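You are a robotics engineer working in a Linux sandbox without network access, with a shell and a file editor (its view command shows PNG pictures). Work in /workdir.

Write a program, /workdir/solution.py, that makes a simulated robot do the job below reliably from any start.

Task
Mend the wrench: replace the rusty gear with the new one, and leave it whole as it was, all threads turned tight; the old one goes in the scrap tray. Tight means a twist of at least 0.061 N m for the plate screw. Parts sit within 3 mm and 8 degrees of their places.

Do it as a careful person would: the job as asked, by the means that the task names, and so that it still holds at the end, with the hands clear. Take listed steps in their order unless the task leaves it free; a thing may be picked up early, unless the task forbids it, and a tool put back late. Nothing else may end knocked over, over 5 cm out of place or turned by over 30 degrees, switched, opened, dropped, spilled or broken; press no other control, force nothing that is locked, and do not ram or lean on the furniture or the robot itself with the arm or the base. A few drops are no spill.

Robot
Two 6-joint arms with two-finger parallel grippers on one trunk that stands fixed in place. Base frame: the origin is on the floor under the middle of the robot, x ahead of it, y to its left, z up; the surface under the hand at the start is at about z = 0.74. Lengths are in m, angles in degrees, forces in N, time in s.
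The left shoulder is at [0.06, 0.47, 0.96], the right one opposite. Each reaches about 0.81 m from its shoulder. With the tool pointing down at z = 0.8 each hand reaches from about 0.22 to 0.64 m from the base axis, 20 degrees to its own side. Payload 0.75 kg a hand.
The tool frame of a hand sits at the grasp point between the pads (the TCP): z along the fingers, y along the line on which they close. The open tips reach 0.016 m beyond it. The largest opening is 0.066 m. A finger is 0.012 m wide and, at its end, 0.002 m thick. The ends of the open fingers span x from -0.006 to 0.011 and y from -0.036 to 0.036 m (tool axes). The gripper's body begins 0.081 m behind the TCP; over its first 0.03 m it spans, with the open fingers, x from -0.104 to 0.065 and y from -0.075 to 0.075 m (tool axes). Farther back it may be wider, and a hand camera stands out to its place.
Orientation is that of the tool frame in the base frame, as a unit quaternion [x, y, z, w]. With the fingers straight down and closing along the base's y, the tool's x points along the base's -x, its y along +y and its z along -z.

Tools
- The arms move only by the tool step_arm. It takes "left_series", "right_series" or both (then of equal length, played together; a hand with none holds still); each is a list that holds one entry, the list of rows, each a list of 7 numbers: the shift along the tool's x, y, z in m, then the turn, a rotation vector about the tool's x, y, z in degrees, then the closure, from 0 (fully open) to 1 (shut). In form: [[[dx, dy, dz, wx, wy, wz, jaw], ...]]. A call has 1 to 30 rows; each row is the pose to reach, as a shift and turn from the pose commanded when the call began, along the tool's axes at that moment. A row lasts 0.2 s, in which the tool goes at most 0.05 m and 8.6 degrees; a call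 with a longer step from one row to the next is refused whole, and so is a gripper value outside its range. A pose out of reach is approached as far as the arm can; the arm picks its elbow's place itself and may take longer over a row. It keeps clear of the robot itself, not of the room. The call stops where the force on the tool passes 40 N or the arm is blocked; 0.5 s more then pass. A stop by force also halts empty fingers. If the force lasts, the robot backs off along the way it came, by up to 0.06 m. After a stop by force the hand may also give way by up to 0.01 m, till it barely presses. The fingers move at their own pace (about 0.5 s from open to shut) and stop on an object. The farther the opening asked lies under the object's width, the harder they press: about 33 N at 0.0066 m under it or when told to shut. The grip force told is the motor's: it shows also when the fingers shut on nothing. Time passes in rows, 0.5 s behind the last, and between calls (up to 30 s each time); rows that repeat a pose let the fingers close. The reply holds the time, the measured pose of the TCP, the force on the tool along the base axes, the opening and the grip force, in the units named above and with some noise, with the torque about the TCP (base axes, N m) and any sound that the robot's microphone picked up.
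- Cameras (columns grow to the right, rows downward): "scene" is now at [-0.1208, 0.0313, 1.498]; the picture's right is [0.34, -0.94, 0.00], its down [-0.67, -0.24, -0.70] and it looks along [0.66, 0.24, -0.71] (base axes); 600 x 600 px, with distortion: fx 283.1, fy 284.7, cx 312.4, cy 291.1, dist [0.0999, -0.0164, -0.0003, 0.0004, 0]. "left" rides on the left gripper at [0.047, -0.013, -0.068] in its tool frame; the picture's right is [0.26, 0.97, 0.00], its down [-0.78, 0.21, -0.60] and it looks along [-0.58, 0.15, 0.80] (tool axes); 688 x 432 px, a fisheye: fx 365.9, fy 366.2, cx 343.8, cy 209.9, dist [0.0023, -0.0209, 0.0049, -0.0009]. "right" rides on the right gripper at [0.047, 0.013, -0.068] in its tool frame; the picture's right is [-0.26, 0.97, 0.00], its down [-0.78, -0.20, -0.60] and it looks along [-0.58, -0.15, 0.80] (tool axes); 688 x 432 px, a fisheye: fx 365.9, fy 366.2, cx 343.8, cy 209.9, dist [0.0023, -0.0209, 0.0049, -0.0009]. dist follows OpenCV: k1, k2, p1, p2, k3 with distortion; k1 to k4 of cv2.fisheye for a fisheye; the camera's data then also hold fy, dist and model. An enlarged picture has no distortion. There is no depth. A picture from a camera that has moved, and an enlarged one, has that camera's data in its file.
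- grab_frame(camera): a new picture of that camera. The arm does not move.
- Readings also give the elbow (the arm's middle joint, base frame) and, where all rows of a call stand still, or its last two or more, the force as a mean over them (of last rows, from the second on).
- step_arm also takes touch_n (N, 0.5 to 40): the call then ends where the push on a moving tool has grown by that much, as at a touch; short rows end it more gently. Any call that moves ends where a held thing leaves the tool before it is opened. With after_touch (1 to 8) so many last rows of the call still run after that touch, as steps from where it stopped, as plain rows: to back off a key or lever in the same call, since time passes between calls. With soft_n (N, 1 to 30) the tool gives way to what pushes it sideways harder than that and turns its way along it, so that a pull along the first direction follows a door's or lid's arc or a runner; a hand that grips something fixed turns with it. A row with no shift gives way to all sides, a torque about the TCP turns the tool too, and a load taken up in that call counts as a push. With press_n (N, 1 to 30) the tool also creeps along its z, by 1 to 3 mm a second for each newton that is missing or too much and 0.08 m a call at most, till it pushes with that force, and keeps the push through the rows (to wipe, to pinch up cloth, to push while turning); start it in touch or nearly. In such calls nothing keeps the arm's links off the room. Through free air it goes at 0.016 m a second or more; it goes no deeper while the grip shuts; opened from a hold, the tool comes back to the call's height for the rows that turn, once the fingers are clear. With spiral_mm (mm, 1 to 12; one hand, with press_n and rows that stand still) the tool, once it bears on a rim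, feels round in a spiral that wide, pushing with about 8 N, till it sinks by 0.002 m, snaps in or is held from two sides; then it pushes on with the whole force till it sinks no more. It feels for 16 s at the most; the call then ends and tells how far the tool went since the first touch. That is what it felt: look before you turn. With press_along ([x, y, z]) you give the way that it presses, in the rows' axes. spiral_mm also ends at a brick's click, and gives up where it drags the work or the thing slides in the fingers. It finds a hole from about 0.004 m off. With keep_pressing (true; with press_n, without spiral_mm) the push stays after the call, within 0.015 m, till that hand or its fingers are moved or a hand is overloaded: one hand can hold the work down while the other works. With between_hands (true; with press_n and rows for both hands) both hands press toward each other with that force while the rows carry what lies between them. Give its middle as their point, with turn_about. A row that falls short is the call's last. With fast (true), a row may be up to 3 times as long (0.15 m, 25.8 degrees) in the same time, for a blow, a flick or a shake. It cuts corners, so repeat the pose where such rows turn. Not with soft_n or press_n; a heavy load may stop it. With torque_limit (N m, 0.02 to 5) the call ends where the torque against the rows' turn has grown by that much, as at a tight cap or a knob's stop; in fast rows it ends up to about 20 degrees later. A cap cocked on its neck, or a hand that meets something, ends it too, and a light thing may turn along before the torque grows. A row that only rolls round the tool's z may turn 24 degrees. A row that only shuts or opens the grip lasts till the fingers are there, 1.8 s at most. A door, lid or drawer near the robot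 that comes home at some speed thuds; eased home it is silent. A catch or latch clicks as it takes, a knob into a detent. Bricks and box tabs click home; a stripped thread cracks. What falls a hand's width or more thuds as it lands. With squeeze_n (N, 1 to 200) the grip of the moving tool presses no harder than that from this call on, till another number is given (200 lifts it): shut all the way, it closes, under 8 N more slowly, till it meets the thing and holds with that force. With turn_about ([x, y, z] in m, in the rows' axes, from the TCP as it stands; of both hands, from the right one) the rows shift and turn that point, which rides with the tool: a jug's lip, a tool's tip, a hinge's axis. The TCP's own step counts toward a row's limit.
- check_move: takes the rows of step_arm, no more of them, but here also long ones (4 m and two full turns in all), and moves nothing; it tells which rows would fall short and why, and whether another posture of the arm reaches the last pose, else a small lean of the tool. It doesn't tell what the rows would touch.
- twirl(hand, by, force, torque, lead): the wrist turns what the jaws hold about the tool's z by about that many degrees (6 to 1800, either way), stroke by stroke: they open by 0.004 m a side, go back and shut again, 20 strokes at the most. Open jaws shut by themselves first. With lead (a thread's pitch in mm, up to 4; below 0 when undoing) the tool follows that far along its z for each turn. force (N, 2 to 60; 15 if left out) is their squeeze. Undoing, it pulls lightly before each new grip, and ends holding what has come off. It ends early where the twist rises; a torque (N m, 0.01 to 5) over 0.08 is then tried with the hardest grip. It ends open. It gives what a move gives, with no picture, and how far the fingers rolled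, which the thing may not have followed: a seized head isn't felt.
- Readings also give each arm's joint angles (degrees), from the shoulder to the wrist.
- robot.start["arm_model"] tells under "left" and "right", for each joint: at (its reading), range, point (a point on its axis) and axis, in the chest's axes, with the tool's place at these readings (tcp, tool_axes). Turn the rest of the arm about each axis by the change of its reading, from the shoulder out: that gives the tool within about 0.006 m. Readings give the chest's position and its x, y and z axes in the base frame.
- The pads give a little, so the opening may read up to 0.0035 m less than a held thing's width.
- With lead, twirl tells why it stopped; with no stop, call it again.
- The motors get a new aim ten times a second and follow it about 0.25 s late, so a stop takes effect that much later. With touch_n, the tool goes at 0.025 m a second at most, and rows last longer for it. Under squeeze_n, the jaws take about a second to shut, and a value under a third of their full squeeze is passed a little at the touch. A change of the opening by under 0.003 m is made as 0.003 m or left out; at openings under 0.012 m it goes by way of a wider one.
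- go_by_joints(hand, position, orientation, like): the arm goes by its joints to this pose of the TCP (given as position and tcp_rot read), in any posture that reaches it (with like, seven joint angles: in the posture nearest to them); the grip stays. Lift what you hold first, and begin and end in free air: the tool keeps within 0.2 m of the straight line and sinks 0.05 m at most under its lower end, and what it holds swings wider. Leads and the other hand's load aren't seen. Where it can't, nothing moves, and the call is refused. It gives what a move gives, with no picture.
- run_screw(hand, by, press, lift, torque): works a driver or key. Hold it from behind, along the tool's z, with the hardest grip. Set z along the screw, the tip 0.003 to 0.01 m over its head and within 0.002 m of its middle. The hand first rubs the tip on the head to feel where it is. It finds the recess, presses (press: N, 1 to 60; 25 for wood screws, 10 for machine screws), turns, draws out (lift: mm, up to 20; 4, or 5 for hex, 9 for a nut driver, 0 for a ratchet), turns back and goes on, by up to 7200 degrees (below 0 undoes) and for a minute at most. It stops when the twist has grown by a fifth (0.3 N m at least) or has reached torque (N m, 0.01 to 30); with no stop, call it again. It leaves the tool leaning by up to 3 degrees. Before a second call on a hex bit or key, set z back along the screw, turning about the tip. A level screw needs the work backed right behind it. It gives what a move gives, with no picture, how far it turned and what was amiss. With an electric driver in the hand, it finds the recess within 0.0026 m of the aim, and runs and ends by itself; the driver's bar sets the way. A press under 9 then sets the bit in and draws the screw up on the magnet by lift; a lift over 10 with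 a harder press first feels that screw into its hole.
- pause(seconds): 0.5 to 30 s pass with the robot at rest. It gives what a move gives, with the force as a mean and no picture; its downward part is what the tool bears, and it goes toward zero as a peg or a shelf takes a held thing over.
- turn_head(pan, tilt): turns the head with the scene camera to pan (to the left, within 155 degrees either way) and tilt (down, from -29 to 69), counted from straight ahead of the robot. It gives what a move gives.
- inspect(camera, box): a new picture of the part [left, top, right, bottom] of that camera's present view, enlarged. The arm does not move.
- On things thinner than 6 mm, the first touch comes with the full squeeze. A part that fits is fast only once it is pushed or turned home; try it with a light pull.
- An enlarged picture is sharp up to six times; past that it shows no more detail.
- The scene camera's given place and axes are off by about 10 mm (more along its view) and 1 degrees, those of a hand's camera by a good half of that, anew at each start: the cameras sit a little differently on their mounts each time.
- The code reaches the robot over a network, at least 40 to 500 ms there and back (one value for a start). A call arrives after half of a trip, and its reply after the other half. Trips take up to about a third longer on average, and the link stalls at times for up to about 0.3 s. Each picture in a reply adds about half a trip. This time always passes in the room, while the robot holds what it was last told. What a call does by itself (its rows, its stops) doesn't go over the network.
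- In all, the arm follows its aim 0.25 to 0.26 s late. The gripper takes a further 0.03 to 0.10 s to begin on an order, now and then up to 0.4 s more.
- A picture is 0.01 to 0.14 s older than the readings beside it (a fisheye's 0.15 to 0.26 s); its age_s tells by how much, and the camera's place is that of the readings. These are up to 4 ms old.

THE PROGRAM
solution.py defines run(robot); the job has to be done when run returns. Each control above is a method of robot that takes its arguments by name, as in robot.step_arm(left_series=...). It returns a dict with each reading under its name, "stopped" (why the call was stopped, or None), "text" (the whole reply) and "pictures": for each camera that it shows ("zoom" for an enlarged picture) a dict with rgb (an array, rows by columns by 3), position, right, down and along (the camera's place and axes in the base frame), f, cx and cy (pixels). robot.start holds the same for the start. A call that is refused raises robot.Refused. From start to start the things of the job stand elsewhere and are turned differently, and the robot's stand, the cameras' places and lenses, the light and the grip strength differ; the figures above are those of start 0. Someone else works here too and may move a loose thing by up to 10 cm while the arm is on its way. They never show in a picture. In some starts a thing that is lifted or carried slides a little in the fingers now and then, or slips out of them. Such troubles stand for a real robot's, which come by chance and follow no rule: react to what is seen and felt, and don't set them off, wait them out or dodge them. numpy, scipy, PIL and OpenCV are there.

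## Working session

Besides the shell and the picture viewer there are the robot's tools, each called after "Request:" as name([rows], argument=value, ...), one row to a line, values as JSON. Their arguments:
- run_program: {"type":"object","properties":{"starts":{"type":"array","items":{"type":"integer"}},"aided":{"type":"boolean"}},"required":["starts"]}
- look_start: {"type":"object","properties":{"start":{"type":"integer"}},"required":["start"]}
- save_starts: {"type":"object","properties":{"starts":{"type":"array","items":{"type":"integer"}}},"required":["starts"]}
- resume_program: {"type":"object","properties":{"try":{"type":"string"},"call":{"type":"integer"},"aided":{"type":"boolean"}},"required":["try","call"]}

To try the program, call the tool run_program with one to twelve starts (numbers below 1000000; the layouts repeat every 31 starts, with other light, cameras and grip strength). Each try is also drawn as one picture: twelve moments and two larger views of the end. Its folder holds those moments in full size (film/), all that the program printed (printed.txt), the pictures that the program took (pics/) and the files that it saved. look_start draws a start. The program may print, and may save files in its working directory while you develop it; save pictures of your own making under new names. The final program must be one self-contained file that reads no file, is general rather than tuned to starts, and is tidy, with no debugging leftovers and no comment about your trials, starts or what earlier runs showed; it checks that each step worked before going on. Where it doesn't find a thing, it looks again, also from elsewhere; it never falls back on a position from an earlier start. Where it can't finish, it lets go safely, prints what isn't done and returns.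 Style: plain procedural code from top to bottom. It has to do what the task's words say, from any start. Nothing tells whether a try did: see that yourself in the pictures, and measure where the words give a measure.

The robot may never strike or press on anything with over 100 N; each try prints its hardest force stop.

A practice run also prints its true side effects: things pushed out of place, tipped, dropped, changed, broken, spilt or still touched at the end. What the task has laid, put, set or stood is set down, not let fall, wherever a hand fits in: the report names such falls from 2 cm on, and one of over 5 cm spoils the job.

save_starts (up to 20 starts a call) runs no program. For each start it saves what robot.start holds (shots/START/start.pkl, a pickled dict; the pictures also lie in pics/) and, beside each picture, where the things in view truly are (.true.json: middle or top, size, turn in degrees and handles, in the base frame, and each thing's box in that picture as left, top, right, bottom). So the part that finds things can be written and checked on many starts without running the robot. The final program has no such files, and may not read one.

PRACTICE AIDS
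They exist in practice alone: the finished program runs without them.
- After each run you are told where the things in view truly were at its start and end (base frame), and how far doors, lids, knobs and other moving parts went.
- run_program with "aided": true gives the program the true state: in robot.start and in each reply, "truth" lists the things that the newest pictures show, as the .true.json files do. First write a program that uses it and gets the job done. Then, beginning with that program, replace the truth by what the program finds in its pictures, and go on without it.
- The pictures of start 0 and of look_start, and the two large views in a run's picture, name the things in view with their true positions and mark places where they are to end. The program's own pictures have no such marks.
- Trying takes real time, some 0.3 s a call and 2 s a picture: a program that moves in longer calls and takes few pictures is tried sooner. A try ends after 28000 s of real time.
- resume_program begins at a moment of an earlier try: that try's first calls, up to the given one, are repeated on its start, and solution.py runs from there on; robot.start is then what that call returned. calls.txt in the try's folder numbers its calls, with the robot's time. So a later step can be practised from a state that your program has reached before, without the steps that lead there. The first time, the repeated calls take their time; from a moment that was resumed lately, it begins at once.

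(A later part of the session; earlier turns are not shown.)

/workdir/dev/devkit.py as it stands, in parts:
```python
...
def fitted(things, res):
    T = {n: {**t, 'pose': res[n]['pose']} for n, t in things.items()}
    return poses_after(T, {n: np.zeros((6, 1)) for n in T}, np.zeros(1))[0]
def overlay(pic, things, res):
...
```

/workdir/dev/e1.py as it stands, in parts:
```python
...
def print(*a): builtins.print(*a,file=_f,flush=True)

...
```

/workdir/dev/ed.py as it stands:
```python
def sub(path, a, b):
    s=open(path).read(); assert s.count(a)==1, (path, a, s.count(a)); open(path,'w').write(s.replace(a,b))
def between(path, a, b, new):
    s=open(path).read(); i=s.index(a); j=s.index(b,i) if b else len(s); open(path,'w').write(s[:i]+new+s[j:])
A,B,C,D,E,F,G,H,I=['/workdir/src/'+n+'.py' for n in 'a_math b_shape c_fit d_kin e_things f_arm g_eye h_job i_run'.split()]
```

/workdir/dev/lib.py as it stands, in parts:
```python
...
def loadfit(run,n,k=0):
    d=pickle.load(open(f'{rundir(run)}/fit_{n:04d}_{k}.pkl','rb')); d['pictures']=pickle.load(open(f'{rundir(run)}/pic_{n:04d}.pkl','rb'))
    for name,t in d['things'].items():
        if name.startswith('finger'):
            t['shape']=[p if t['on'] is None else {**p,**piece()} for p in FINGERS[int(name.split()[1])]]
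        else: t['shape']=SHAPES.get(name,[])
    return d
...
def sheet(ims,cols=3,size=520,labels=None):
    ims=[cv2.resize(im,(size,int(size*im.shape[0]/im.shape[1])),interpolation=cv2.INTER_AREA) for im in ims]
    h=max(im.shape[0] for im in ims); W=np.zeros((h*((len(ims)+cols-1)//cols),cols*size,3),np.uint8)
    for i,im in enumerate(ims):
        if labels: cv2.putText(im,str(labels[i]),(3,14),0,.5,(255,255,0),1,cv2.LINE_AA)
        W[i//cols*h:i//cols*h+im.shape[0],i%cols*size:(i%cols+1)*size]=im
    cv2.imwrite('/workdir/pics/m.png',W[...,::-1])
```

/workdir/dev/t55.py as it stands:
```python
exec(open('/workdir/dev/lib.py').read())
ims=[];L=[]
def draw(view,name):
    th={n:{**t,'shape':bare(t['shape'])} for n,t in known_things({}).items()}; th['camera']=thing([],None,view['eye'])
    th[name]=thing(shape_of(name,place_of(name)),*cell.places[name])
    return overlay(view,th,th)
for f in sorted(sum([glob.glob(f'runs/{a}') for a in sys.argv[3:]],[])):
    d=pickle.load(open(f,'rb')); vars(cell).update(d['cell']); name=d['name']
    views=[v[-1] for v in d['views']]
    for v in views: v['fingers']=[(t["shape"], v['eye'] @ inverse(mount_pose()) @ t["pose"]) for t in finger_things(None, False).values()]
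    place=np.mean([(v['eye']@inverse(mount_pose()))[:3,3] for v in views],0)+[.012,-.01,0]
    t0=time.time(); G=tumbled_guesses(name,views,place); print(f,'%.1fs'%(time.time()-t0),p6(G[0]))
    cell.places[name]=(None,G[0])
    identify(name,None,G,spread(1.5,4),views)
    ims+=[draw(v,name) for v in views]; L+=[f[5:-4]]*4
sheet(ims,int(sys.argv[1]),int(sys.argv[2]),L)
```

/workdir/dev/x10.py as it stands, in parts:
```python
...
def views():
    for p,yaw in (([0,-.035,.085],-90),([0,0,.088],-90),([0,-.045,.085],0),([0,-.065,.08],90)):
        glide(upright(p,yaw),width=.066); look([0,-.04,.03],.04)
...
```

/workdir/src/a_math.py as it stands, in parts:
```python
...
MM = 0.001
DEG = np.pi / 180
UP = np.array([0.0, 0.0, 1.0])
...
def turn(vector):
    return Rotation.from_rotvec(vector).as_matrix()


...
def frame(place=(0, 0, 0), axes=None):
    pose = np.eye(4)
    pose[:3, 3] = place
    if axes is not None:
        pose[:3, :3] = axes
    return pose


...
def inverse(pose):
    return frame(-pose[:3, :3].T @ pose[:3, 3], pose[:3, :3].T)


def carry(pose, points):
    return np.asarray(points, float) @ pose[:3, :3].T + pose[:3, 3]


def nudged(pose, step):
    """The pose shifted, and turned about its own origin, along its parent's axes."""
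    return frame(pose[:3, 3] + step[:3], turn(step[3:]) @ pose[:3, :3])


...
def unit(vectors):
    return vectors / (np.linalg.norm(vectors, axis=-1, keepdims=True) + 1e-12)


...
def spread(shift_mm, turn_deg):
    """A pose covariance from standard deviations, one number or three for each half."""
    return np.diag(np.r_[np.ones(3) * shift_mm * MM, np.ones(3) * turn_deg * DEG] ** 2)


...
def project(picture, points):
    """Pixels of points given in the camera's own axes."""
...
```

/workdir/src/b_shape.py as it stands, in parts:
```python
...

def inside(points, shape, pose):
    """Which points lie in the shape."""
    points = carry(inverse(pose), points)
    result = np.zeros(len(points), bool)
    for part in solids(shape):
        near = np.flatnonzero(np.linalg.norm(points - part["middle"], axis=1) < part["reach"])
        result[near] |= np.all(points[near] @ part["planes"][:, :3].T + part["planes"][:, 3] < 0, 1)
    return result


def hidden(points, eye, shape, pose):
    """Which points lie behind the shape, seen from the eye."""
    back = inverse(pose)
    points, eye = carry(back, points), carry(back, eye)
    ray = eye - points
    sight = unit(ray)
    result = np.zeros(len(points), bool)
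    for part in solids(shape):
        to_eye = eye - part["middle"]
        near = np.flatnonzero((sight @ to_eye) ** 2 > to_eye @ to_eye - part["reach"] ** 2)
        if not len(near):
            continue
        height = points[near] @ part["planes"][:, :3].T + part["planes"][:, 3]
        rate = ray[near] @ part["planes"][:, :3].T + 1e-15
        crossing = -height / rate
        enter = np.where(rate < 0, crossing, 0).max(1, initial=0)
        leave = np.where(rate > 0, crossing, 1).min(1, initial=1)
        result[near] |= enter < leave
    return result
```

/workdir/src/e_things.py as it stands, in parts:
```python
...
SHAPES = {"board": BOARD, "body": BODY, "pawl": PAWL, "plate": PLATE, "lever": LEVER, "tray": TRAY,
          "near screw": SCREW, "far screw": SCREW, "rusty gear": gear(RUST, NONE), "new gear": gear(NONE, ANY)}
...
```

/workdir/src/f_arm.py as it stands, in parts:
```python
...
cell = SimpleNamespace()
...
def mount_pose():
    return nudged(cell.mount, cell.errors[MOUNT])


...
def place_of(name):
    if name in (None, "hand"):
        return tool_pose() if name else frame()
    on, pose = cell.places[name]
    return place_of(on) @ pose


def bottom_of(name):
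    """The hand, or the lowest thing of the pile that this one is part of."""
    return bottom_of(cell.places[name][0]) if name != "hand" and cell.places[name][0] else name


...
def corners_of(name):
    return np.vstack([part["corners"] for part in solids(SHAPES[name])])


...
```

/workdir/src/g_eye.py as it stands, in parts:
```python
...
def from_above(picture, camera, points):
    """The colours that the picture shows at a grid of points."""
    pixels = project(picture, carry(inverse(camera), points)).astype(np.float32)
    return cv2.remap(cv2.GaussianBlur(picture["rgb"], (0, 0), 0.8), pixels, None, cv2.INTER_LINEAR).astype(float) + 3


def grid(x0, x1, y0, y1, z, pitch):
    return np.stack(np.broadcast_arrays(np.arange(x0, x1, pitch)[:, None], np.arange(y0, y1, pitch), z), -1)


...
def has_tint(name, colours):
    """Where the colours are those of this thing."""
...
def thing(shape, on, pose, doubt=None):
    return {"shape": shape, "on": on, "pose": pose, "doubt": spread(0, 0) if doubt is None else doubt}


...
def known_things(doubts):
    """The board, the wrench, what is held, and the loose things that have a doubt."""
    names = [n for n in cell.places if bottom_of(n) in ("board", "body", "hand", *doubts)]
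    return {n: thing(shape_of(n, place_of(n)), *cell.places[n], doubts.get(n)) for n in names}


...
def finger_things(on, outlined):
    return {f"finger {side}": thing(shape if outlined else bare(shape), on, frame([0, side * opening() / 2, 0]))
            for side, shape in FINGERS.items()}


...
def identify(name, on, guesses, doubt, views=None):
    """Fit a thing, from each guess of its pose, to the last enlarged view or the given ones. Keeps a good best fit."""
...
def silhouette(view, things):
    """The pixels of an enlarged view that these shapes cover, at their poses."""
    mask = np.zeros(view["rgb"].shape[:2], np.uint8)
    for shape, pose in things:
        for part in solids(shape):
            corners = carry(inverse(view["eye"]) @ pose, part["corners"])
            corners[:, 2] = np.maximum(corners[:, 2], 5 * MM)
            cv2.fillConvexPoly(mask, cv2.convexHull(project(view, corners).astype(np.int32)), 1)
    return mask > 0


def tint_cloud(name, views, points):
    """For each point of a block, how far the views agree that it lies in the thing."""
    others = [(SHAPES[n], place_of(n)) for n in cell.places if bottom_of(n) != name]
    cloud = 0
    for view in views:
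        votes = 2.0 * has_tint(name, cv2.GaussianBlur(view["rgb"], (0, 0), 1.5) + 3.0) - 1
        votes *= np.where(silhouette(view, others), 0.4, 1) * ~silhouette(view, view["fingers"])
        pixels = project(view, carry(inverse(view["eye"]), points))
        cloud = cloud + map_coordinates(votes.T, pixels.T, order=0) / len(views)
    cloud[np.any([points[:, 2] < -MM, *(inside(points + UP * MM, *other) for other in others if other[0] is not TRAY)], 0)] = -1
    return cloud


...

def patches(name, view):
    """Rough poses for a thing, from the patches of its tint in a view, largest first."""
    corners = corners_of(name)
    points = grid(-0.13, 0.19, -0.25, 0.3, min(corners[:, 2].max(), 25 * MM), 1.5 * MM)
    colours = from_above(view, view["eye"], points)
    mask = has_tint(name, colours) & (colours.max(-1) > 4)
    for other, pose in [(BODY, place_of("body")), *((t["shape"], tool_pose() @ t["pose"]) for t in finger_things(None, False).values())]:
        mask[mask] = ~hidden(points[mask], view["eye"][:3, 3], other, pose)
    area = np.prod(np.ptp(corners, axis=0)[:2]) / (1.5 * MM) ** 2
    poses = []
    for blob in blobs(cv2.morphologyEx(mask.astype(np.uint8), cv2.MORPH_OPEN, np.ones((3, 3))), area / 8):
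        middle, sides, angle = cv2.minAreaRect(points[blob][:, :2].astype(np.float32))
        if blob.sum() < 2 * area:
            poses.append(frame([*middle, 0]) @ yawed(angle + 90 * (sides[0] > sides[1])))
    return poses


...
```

View /workdir/pics/m.png

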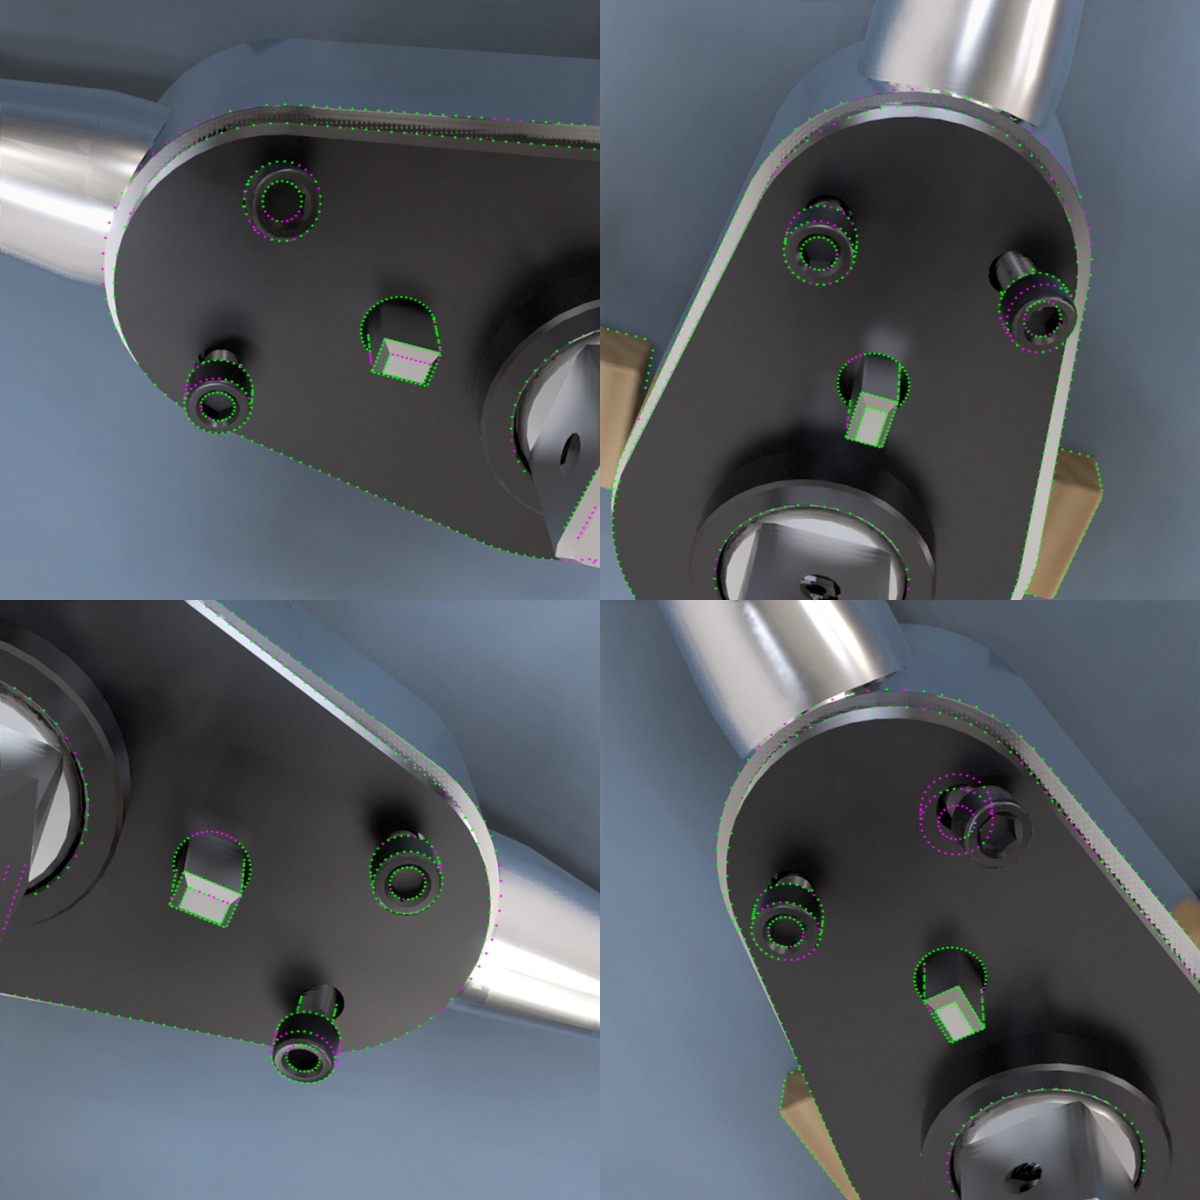

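```bash
cd /workdir; cat > dev/t57.py <<'EOF'
exec(open('/workdir/dev/lib.py').read())
ims=[];V=[]
tool_pose=lambda:frame(UP)
for n in (594,598,605,610):
    d=loadfit('032_start37',n); r=d['result']
    cell.places={k:(t['on'],r[k]['pose']) for k,t in d['things'].items() if k in SHAPES}
    V.append({**d['pictures'][-1],'eye':r['camera']['pose']})
name='near screw'
# triangulate head top centre from clicked pixels (600 px sheet)
px=np.array([[283,204],[441,322],[303,458],[400,232]])*V[0]['rgb'].shape[0]/600
A=np.zeros((3,3));b=np.zeros(3);R=[]
for v,p in zip(V,px):
    d=unit(v['eye'][:3,:3]@[(p[0]-v['cx'])/v['f'],(p[1]-v['cy'])/v['f'],1]); M=np.eye(3)-np.outer(d,d); A+=M; b+=M@v['eye'][:3,3]; R.append((M,v['eye'][:3,3]))
P=np.linalg.solve(A,b); print(carry(inverse(place_of('plate')),P)/MM,[ (M@(P-e)/MM).round(1) for M,e in R])
top=carry(inverse(place_of('plate')),P)
G=[frame(top,turn([a*DEG,b*DEG,0]))@frame(-UP*4.5*MM) for a in (-10,0,10) for b in (-10,-20,-30,-40)]
for vs in (V,V[:2],V[1:3],V[2:]): identify(name,'plate',G,spread(.8,4),vs)
for v in V:
    th={k:t for k,t in known_things({}).items()}; th['camera']=thing([],None,v['eye'])
    ims.append(overlay(v,th,th))
sheet(ims,2,600)
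EOF
python3 dev/t57.py
```

```text
[-15.68 -49.04  12.88] [array([-0.2,  0.3, -0. ]), array([-0.4, -0.2,  0. ]), array([ 0.1, -0. , -0. ]), array([ 0.5, -0.1,  0. ])]
identify near screw True 12 guesses 2.7s [6 5 2 1] [109. 108. 106. 103.] [-14.35 -49.36   8.95  -4.34 -19.13  -2.12] 71%/348
identify near screw True 12 guesses 1.7s [0 4 1 5] [56. 54. 50. 48.] [-14.32 -49.35   8.85  -5.07 -17.7    1.24] 74%/161
identify near screw True 12 guesses 1.8s [0 5 1 4] [70. 69. 68. 64.] [-14.36 -49.38   8.99  -4.63 -17.58   1.81] 78%/184
identify near screw True 12 guesses 1.8s [4 5 1 2] [69. 66. 64. 57.] [-14.55 -49.4    8.89  -5.08 -17.42   0.88] 79%/173
```

```bash
cd /workdir; ls runs/031*/drop*; cat > dev/t58.py <<'EOF'
exec(open('/workdir/dev/lib.py').read())
ims=[]
for f in sorted(glob.glob('runs/031*/drop_new*.pkl')):
    d=pickle.load(open(f,'rb')); name=d['name']; views=[v[-1] for v in d['views']]
    ims+=[v['rgb'] for v in views]
    for v in views:
        m=has_tint(name, cv2.GaussianBlur(v["rgb"], (0, 0), 1.5) + 3.0); im=v['rgb'].copy(); im[m]=(255,255,0); ims.append(im)
sheet(ims,8,245)
EOF
python3 dev/t58.py
```

```text
runs/031_start0/drop_lever2.pkl
runs/031_start0/drop_new0.pkl
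runs/031_start4/drop_lever2.pkl
runs/031_start4/drop_new0.pkl
runs/031_start7/drop_lever0.pkl
runs/031_start7/drop_new1.pkl
runs/031_start8/drop_lever2.pkl
```

View /workdir/pics/m.png

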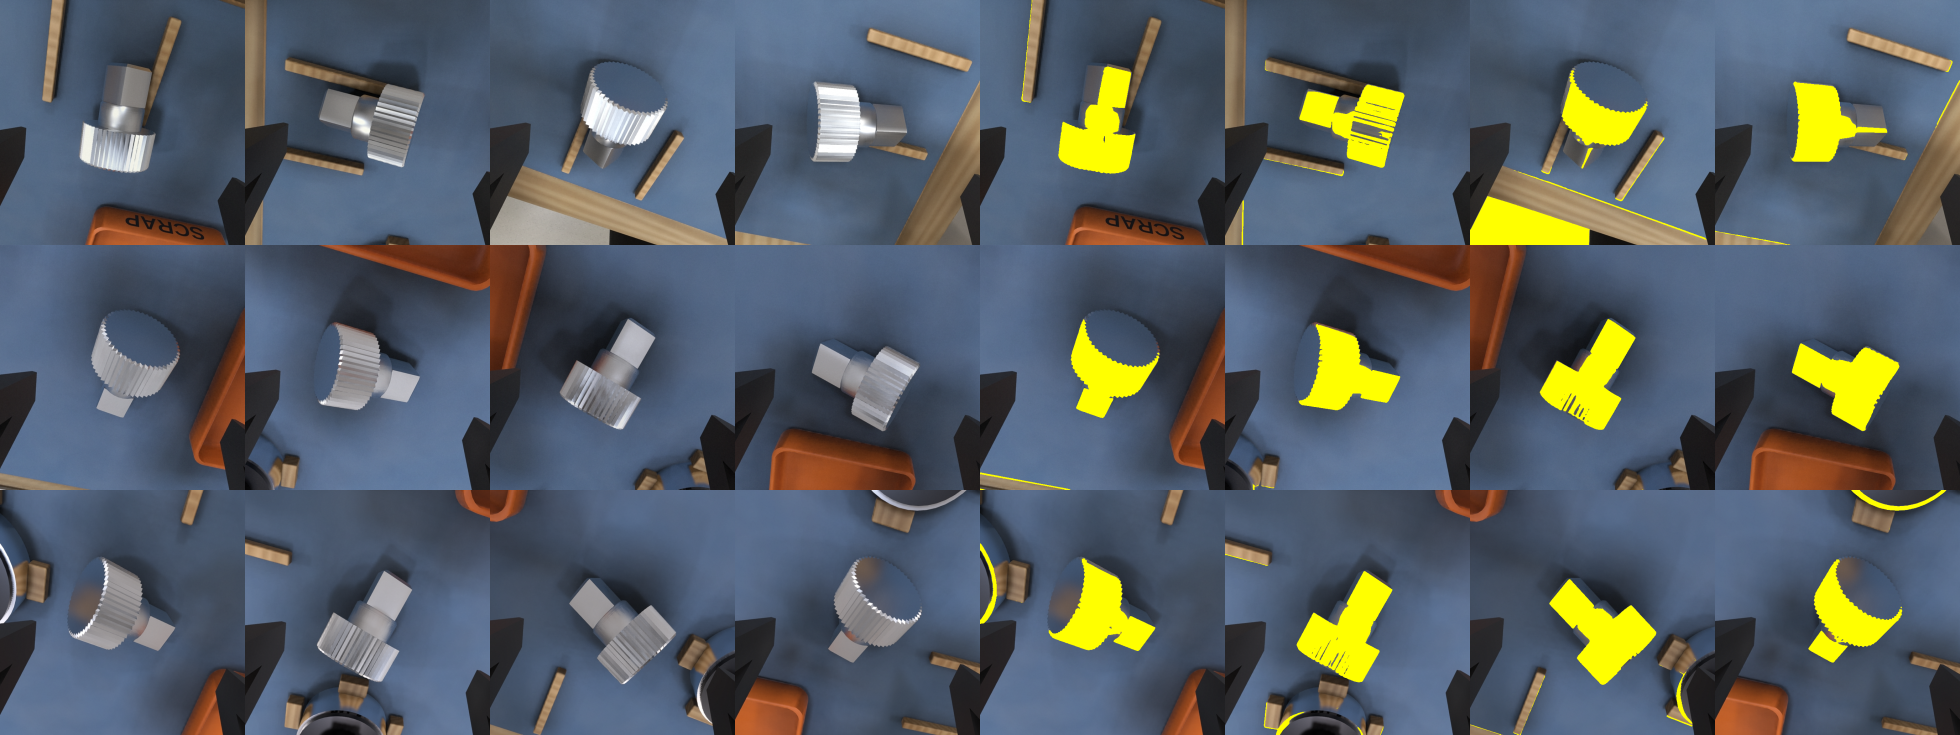

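```bash
cd /workdir; cp -r src src_v6; cat > /tmp/e.py <<'EOF'
exec(open('/workdir/dev/ed.py').read())
between(B,'def inside(','def hidden(','')
between(G,'def tint_cloud(','def patches(','''def tint_votes(name, view):
    """A small copy of an enlarged view, and how much each of its pixels speaks for the thing."""
    scale = 108 / len(view["rgb"])
    small = {"rgb": cv2.resize(view["rgb"], None, fx=scale, fy=scale, interpolation=cv2.INTER_AREA), "eye": view["eye"],
             **{key: view[key] * scale for key in ("f", "cx", "cy")}}
    others = silhouette(small, [(SHAPES[n], place_of(n)) for n in cell.places if bottom_of(n) != name])
    votes = np.where(has_tint(name, small["rgb"] + 3.0), 1, -0.5)
    return small, votes * np.where(others, 0.5, 1) * ~silhouette(small, view["fingers"])


def tumbled_guesses(name, views, place):
    """Poses, in any attitude, at which a thing near this place covers the patches of its tint in the views."""
    def score(pose):
        sunk = max(-carry(pose, corners - middle)[:, 2].min() - MM, 0)
        return sum(votes[silhouette(view, [(SHAPES[name], pose @ frame(-middle))])].sum() for view, votes in maps) - 20 * sunk / MM

    draw, corners, maps = np.random.default_rng(0), corners_of(name), [tint_votes(name, view) for view in views]
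    middle, size = corners.mean(0), np.ptp(corners, axis=0).max()
    poses = [frame([*draw.normal(place[:2], 12 * MM), draw.uniform(5, 50) * MM], turn(draw.normal(size=3) * attitudes))
             for attitudes in [2, 2, [0.3, 0.3, 3]] * 200]
    climbers = [[score(pose), pose] for pose in poses]
    for count, reach in ((160, 0.6), (80, 0.35), (40, 0.2), (24, 0.1), (24, 0.05)):
        climbers = sorted(climbers, key=lambda climber: -climber[0])[:count]
        for climber in climbers * (1400 // count):
            pose = nudged(climber[1], draw.normal(size=6) * reach * np.repeat([size / 4, 1], 3) * draw.random())
            climber[:] = max(climber, [score(pose), pose], key=lambda tried: tried[0])
    return [pose @ frame(-middle) for _, pose in sorted(climbers, key=lambda climber: -climber[0])]


''')
sub(G,'project(view, corners).astype(np.int32)','project(view, corners).round().astype(np.int32)')
EOF
python3 /tmp/e.py; python3 dev/t55.py 8 245 '031*/drop_*.pkl'
```

```text
runs/031_start0/drop_lever2.pkl 2.3s [-104.7   -29.23    9.24   30.13   90.14   -5.48]
identify lever True 24 guesses 5.4s [ 2  0 15  1] [138. 134.  38.  37.] [-105.3   -28.8     7.19   24.05   90.65   -8.54] 93%/257
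runs/031_start0/drop_new0.pkl 3.2s [ -31.86  156.68   26.84    0.21 -102.38    6.34]
identify new gear True 24 guesses 8.7s [3 6 2 0] [133. 123.  66.  65.] [-30.97 157.63  26.83 124.94 -30.39 -90.94] 81%/323
runs/031_start4/drop_lever2.pkl 2.3s [-76.25 -90.02   7.64  23.57 -87.88   1.37]
identify lever True 24 guesses 5.8s [6 2 0 3] [139. 139. 138. 138.] [-75.93 -89.66   7.54  19.54 -90.09   2.75] 93%/262
runs/031_start4/drop_new0.pkl 3.3s [ 55.98 106.34  29.28  78.09  80.49  45.53]
identify new gear True 24 guesses 6.0s [14  8  7 23] [147. 145. 144. 144.] [ 54.58 106.    27.95 144.8   -9.99  99.12] 87%/308
runs/031_start7/drop_lever0.pkl 2.2s [-96.76 -38.42   9.05  69.    60.53 -50.49]
identify lever True 24 guesses 4.6s [ 3  4  0 13] [138. 136. 136. 134.] [-96.4  -39.33   7.32  68.7   63.43 -56.51] 92%/261
runs/031_start7/drop_new1.pkl 2.8s [  -6.07   68.38   29.49 -110.6    23.23   -7.7 ]
identify new gear True 24 guesses 5.9s [ 8 11  0  3] [150. 150. 149. 149.] [ -6.55  66.38  28.47 -68.87  93.54  47.38] 88%/312
runs/031_start8/drop_lever2.pkl 2.2s [-15.22 -35.34  31.78 -16.9   -1.46   4.8 ]
identify lever True 24 guesses 5.7s [ 1  8 10  0] [126. 125. 124. 123.] [-14.54 -35.36  33.67 -15.11  -6.     5.67] 82%/300
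```

View /workdir/pics/m.png

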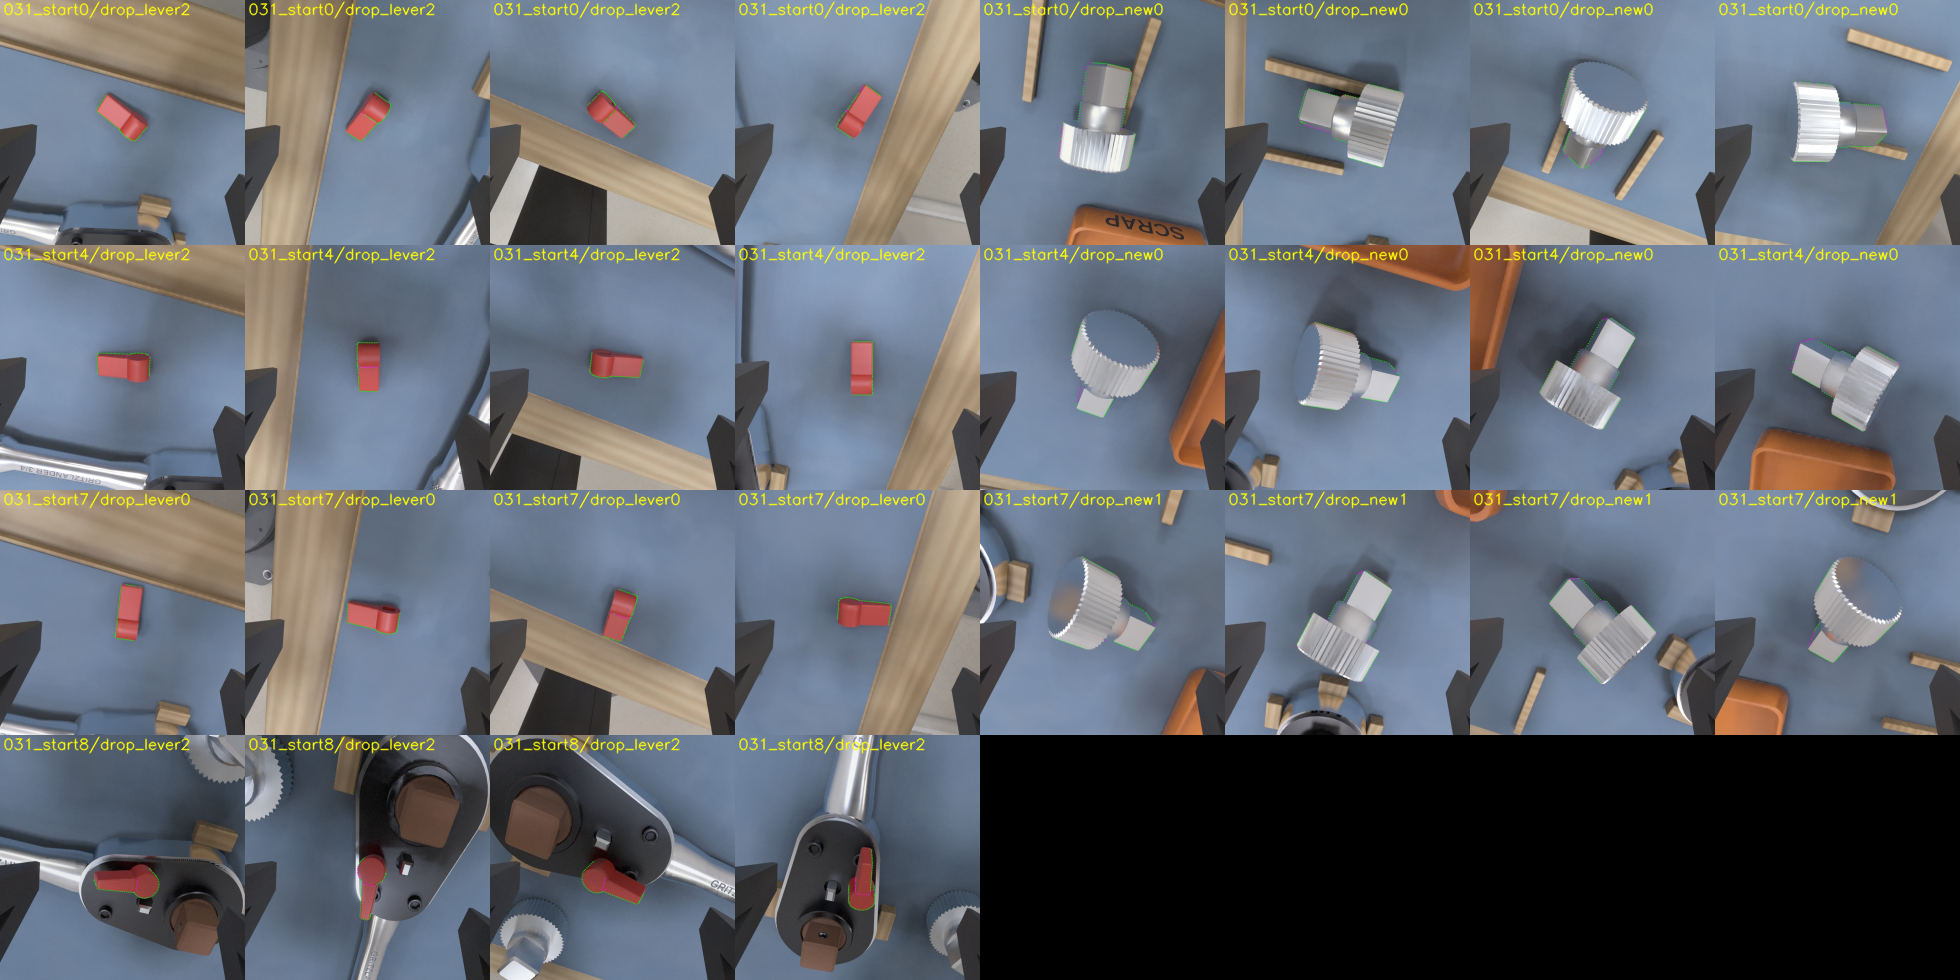

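```bash
cd /workdir; cat > dev/t59.py <<'EOF'
exec(open('/workdir/dev/lib.py').read())
ims=[];L=[]
FLIP=frame(UP*13.3*MM,turn([0,np.pi,0]))
def meas(v,pose):
    face=grid(-5.5,5.6,-5.5,5.6,13,.25)*MM
    c=unit(carry(inverse(pose),v['eye'][:3,3])-UP*13*MM)[2]
    if c<.18: return None
    sh=np.log(from_above(v,v['eye'],carry(pose,face)))
    x,y=np.abs(face[...,0]/MM),np.abs(face[...,1]/MM); r=np.hypot(x,y)
    inner=(x<2)&(y<3.2); outer=((x>3.2)|(y>4.4))&(r<5.8)
    hp=np.abs(sh-cv2.GaussianBlur(sh,(0,0),6))[r<5.5].mean()
    ims.append(np.clip(128+400*(sh-sh[r<5.5].mean(0)),0,255).astype(np.uint8)); L.append('%.2f %.3f'%(np.median(sh[outer].mean(1))-np.median(sh[inner].mean(1)),hp))
    return round(c,2),L[-1]
log=lambda *a:None
for f in sorted(glob.glob('runs/031*/drop_lever*.pkl')):
    d=pickle.load(open(f,'rb')); vars(cell).update(d['cell']); name=d['name']
    views=[v[-1] for v in d['views']]
    for v in views: v['fingers']=[(t["shape"], v['eye'] @ inverse(mount_pose()) @ t["pose"]) for t in finger_things(None, False).values()]
    place=np.mean([(v['eye']@inverse(mount_pose()))[:3,3] for v in views],0)+[.012,-.01,0]
    identify(name,None,tumbled_guesses(name,views,place)[:6],spread(1.5,4),views)
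    for k in (np.eye(4),FLIP): print(f[5:16],[meas(v,place_of(name)@k) for v in views])
import re
for f in sorted(glob.glob('runs/03*/log.txt')):
    for l in open(f):
        m=re.match(r'\[(\d+)\]      lever on (pawl|None)',l)
        if m:
            d=loadfit(f.split('/')[1],int(m[1])); P=fitted(d['things'],d['result'])
            print(f[5:16],meas({**d['pictures'][-1],'eye':P['camera']},P['lever']),end=' ')
ims=[cv2.resize(i,(150,150)) for i in ims]
sheet(ims,12,150,L)
EOF
python3 dev/t59.py
```

```text
031_start0/ [None, None, None, None]
031_start0/ [(np.float64(0.33), '0.02 0.042'), (np.float64(0.25), '0.03 0.035'), None, None]
031_start4/ [(np.float64(0.31), '0.00 0.020'), None, None, None]
031_start4/ [None, None, (np.float64(0.35), '0.17 0.066'), None]
031_start7/ [None, None, None, (np.float64(0.34), '0.00 0.031')]
031_start7/ [None, (np.float64(0.31), '0.85 0.159'), None, None]
031_start8/ [(np.float64(0.88), '-0.01 0.017'), (np.float64(0.99), '0.02 0.021'), (np.float64(0.83), '0.01 0.022'), (np.float64(0.7), '0.00 0.017')]
031_start8/ [None, None, None, None]
030_start0/ (np.float64(0.87), '0.04 0.019') 030_start1/ (np.float64(0.91), '0.02 0.033') 030_start1/ (np.float64(0.91), '0.01 0.030') 030_start2/ (np.float64(0.89), '-0.01 0.020') 030_start3/ (np.float64(0.89), '-0.00 0.021') 030_start4/ (np.float64(0.9), '0.01 0.019') 030_start5/ (np.float64(0.88), '0.01 0.026') 030_start5/ (np.float64(0.88), '0.01 0.025') 031_start0/ (np.float64(0.88), '0.01 0.019') 031_start0/ (np.float64(0.87), '-0.01 0.020') 031_start0/ (np.float64(0.88), '-0.03 0.022') 031_start4/ (np.float64(0.9), '0.02 0.020') 031_start4/ (np.float64(0.9), '-0.00 0.020') 031_start4/ (np.float64(0.9), '-0.01 0.021') 031_start7/ (np.float64(0.9), '0.00 0.018') 031_start8/ (np.float64(0.9), '0.01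 0.023') 031_start8/ (np.float64(0.9), '0.00 0.020') 031_start8/ (np.float64(0.89), '-0.01 0.026') 032_start35 (np.float64(0.91), '0.02 0.020') 032_start37 (np.float64(0.89), '0.01 0.017') 032_start39 (np.float64(0.89), '0.01 0.022') 032_start40 (np.float64(0.88), '0.00 0.018') 032_start40 (np.float64(0.88), '0.01 0.015') 
```

View /workdir/pics/m.png

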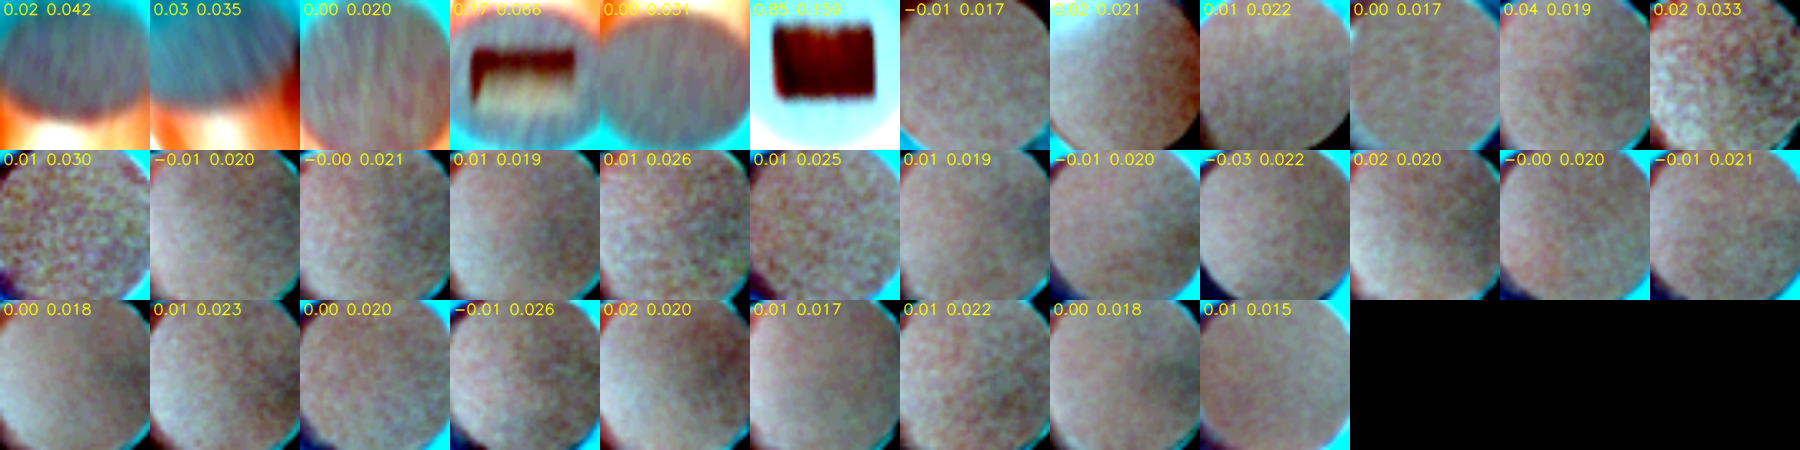

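```bash
cd /workdir; wc -l src/*.py; cat src/a_math.py src/b_shape.py
```

```text
   95 src/a_math.py
  110 src/b_shape.py
  172 src/c_fit.py
   45 src/d_kin.py
   66 src/e_things.py
  331 src/f_arm.py
  240 src/g_eye.py
  422 src/h_job.py
   35 src/i_run.py
 1516 total
from types import SimpleNamespace

import cv2
import numpy as np
from scipy.linalg import block_diag
from scipy.ndimage import gaussian_filter, gaussian_filter1d, map_coordinates, maximum_filter1d
from scipy.signal import fftconvolve
from scipy.spatial import ConvexHull, KDTree
from scipy.spatial.transform import Rotation

MM = 0.001
DEG = np.pi / 180
UP = np.array([0.0, 0.0, 1.0])


# ---------------------------------------------------------------- poses

def turn(vector):
    return Rotation.from_rotvec(vector).as_matrix()


def turn_vector(matrix):
    return Rotation.from_matrix(matrix[:3, :3]).as_rotvec()


def frame(place=(0, 0, 0), axes=None):
    pose = np.eye(4)
    pose[:3, 3] = place
    if axes is not None:
        pose[:3, :3] = axes
    return pose


def yawed(degrees):
    return frame(axes=turn(UP * degrees * DEG))


def inverse(pose):
    return frame(-pose[:3, :3].T @ pose[:3, 3], pose[:3, :3].T)


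def carry(pose, points):
    return np.asarray(points, float) @ pose[:3, :3].T + pose[:3, 3]


def nudged(pose, step):
    """The pose shifted, and turned about its own origin, along its parent's axes."""
    return frame(pose[:3, 3] + step[:3], turn(step[3:]) @ pose[:3, :3])


def gap(goal, pose):
    """The step that nudges pose onto goal."""
    return np.r_[goal[:3, 3] - pose[:3, 3], turn_vector(goal[:3, :3] @ pose[:3, :3].T)]


def unit(vectors):
    return vectors / (np.linalg.norm(vectors, axis=-1, keepdims=True) + 1e-12)


def squared_up(axes):
    u, _, v = np.linalg.svd(axes)
    return u @ v


def spread(shift_mm, turn_deg):
    """A pose covariance from standard deviations, one number or three for each half."""
    return np.diag(np.r_[np.ones(3) * shift_mm * MM, np.ones(3) * turn_deg * DEG] ** 2)


# ---------------------------------------------------------------- cameras

def told_camera(picture):
    axes = np.array([picture["right"], picture["down"], picture["along"]]).T
    return frame(picture["position"], squared_up(axes))


def project(picture, points):
    """Pixels of points given in the camera's own axes."""
    x, y, z = np.moveaxis(np.asarray(points, float), -1, 0)
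    k = picture.get("dist")
    if picture.get("model") == "fisheye":
        r = np.hypot(x, y) + 1e-12
        angle = np.arctan2(r, z)
        scale = angle * np.polyval([k[3], k[2], k[1], k[0], 1], np.minimum(angle, 1.3) ** 2) / r
        x, y = x * scale, y * scale
    else:
        x, y = x / np.maximum(z, 1e-4), y / np.maximum(z, 1e-4)
        if k is not None:
            r2 = np.minimum(x * x + y * y, 3.0)
            scale = np.polyval([k[4], k[1], k[0], 1], r2)
            x, y = (x * scale + 2 * k[2] * x * y + k[3] * (r2 + 2 * x * x),
                    y * scale + 2 * k[3] * x * y + k[2] * (r2 + 2 * y * y))
    return np.stack([picture["f"] * x + picture["cx"] - 0.5,
                     picture.get("fy", picture["f"]) * y + picture["cy"] - 0.5], -1)


# ---------------------------------------------------------------- shapes
# A shape is a list of pieces. A piece has edge samples (point, tangent, the normals of the two
# faces that meet there, fillet, look as an outline, look as a crease) and may hide what is behind it.

NONE, WOOD, MAT, RED, DARK, LIGHT, ANY, RUST = range(8)


def disc(radius, count=48):
    angle = (np.arange(count) + 0.5) * 2 * np.pi / count
    return radius * np.stack([np.cos(angle), np.sin(angle)], 1)


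def oblong(x0, x1, y0, y1):
    return np.array([[x0, y0], [x1, y0], [x1, y1], [x0, y1]])


def pear(big, small, length):
    """The outline round a circle at the origin and a smaller one that lies length along -y."""
    lean = np.arcsin((big - small) / length)
    upper = np.linspace(-lean, np.pi + lean, 40)
    lower = np.linspace(np.pi + lean, 2 * np.pi - lean, 30)
    return np.vstack([big * np.stack([np.cos(upper), np.sin(upper)], 1),
                      small * np.stack([np.cos(lower), np.sin(lower)], 1) - [0, length]])


def edge(a, b, first, second, outline, crease=NONE, fillet=0.0, pitch=1.5 * MM):
    a, b = np.asarray(a, float), np.asarray(b, float)
    count = int(np.linalg.norm(b - a) / pitch + 0.437) or 1
    points = a + (np.arange(count)[:, None] + 0.5) / count * (b - a)
    rest = np.r_[unit(b - a), first, second, fillet, outline, crease]
    return np.hstack([points, np.tile(rest, (count, 1))])


def piece(edges=(), corners=None):
    part = {"edges": np.vstack([np.zeros((0, 15)), *edges])}
    if corners is not None:
        part.update(corners=corners, planes=np.unique(ConvexHull(corners).equations.round(7), axis=0),
                    middle=corners.mean(0), reach=np.linalg.norm(corners - corners.mean(0), axis=1).max())
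    return part


def bare(shape):
    """The shape without edges: it only hides what is behind it."""
    return [{**part, **piece()} for part in shape]


def solids(shape):
    return [part for part in shape if "corners" in part]


def prism(outline, z0, z1, top=NONE, side=NONE, foot=NONE, crease=NONE, fillet=0.0, pitch=1.5 * MM):
    """An upright convex prism; top, side, foot and crease tell how those edges look."""
    along = unit(np.roll(outline, -1, 0) - outline)
    normal = np.stack([along[:, 1], -along[:, 0], 0 * along[:, 0]], 1)
    before = np.roll(normal, 1, 0)
    core = outline - fillet * ((normal + before) / (1 + np.sum(normal * before, 1))[:, None])[:, :2]
    low, high = z0 + fillet, z1 - fillet
    edges = []
    for a, b, n, m in zip(core, np.roll(core, -1, 0), normal, before):
        edges.append(edge([*a, high], [*b, high], UP, n, top, crease, fillet, pitch))
        edges.append(edge([*a, low], [*b, low], -UP, n, foot, NONE, fillet, pitch))
        edges.append(edge([*a, low], [*a, high], m, n, side, NONE, fillet, pitch))
    edges = [e for e in edges if e[0, 13] or e[0, 14]]
    return piece(edges, np.array([[*p, z] for p in outline for z in (z0, z1)]))


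def line_on_top(outline, z, look, pitch=1.5 * MM, closed=True):
    """A level line, such as a hole's rim; look tells how its inside differs from its outside."""
    edges = []
    for a, b in list(zip(outline, np.roll(outline, -1, 0)))[:None if closed else -1]:
        out = unit(np.array([b[1] - a[1], a[0] - b[0], 0]))
        edges.append(edge([*a, z], [*b, z], UP, unit(UP + 0.01 * out), NONE, look, 0.0, pitch))
    return piece(edges)


def facing_edges(shape, pose, eye):
    """The edge samples of a shape that face the eye: points, tangents, outward directions, looks."""
    table = np.vstack([p["edges"] for p in shape])
    points, tangent, first, second = (table[:, i:i + 3] for i in (0, 3, 6, 9))
    sight = unit(carry(inverse(pose), eye) - points)
    a, b = np.sum(sight * first, 1), np.sum(sight * second, 1)
    outline = (a > 0) != (b > 0)
    look = np.where(outline, table[:, 13], np.where(a > 0, table[:, 14], NONE)).astype(int)
    out = unit(np.cross(tangent, sight))
    out *= np.sign(np.sum(out * np.where(outline[:, None], first + second, second - first), 1))[:, None]
    points = points + table[:, 12:13] * np.where(outline[:, None], out, unit(first + second))
    return carry(pose, points), tangent @ pose[:3, :3].T, out @ pose[:3, :3].T, look


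def hidden(points, eye, shape, pose):
    """Which points lie behind the shape, seen from the eye."""
    back = inverse(pose)
    points, eye = carry(back, points), carry(back, eye)
    ray = eye - points
    sight = unit(ray)
    result = np.zeros(len(points), bool)
    for part in solids(shape):
        to_eye = eye - part["middle"]
        near = np.flatnonzero((sight @ to_eye) ** 2 > to_eye @ to_eye - part["reach"] ** 2)
        if not len(near):
            continue
        height = points[near] @ part["planes"][:, :3].T + part["planes"][:, 3]
        rate = ray[near] @ part["planes"][:, :3].T + 1e-15
        crossing = -height / rate
        enter = np.where(rate < 0, crossing, 0).max(1, initial=0)
        leave = np.where(rate > 0, crossing, 1).min(1, initial=1)
        result[near] |= enter < leave
    return result
```

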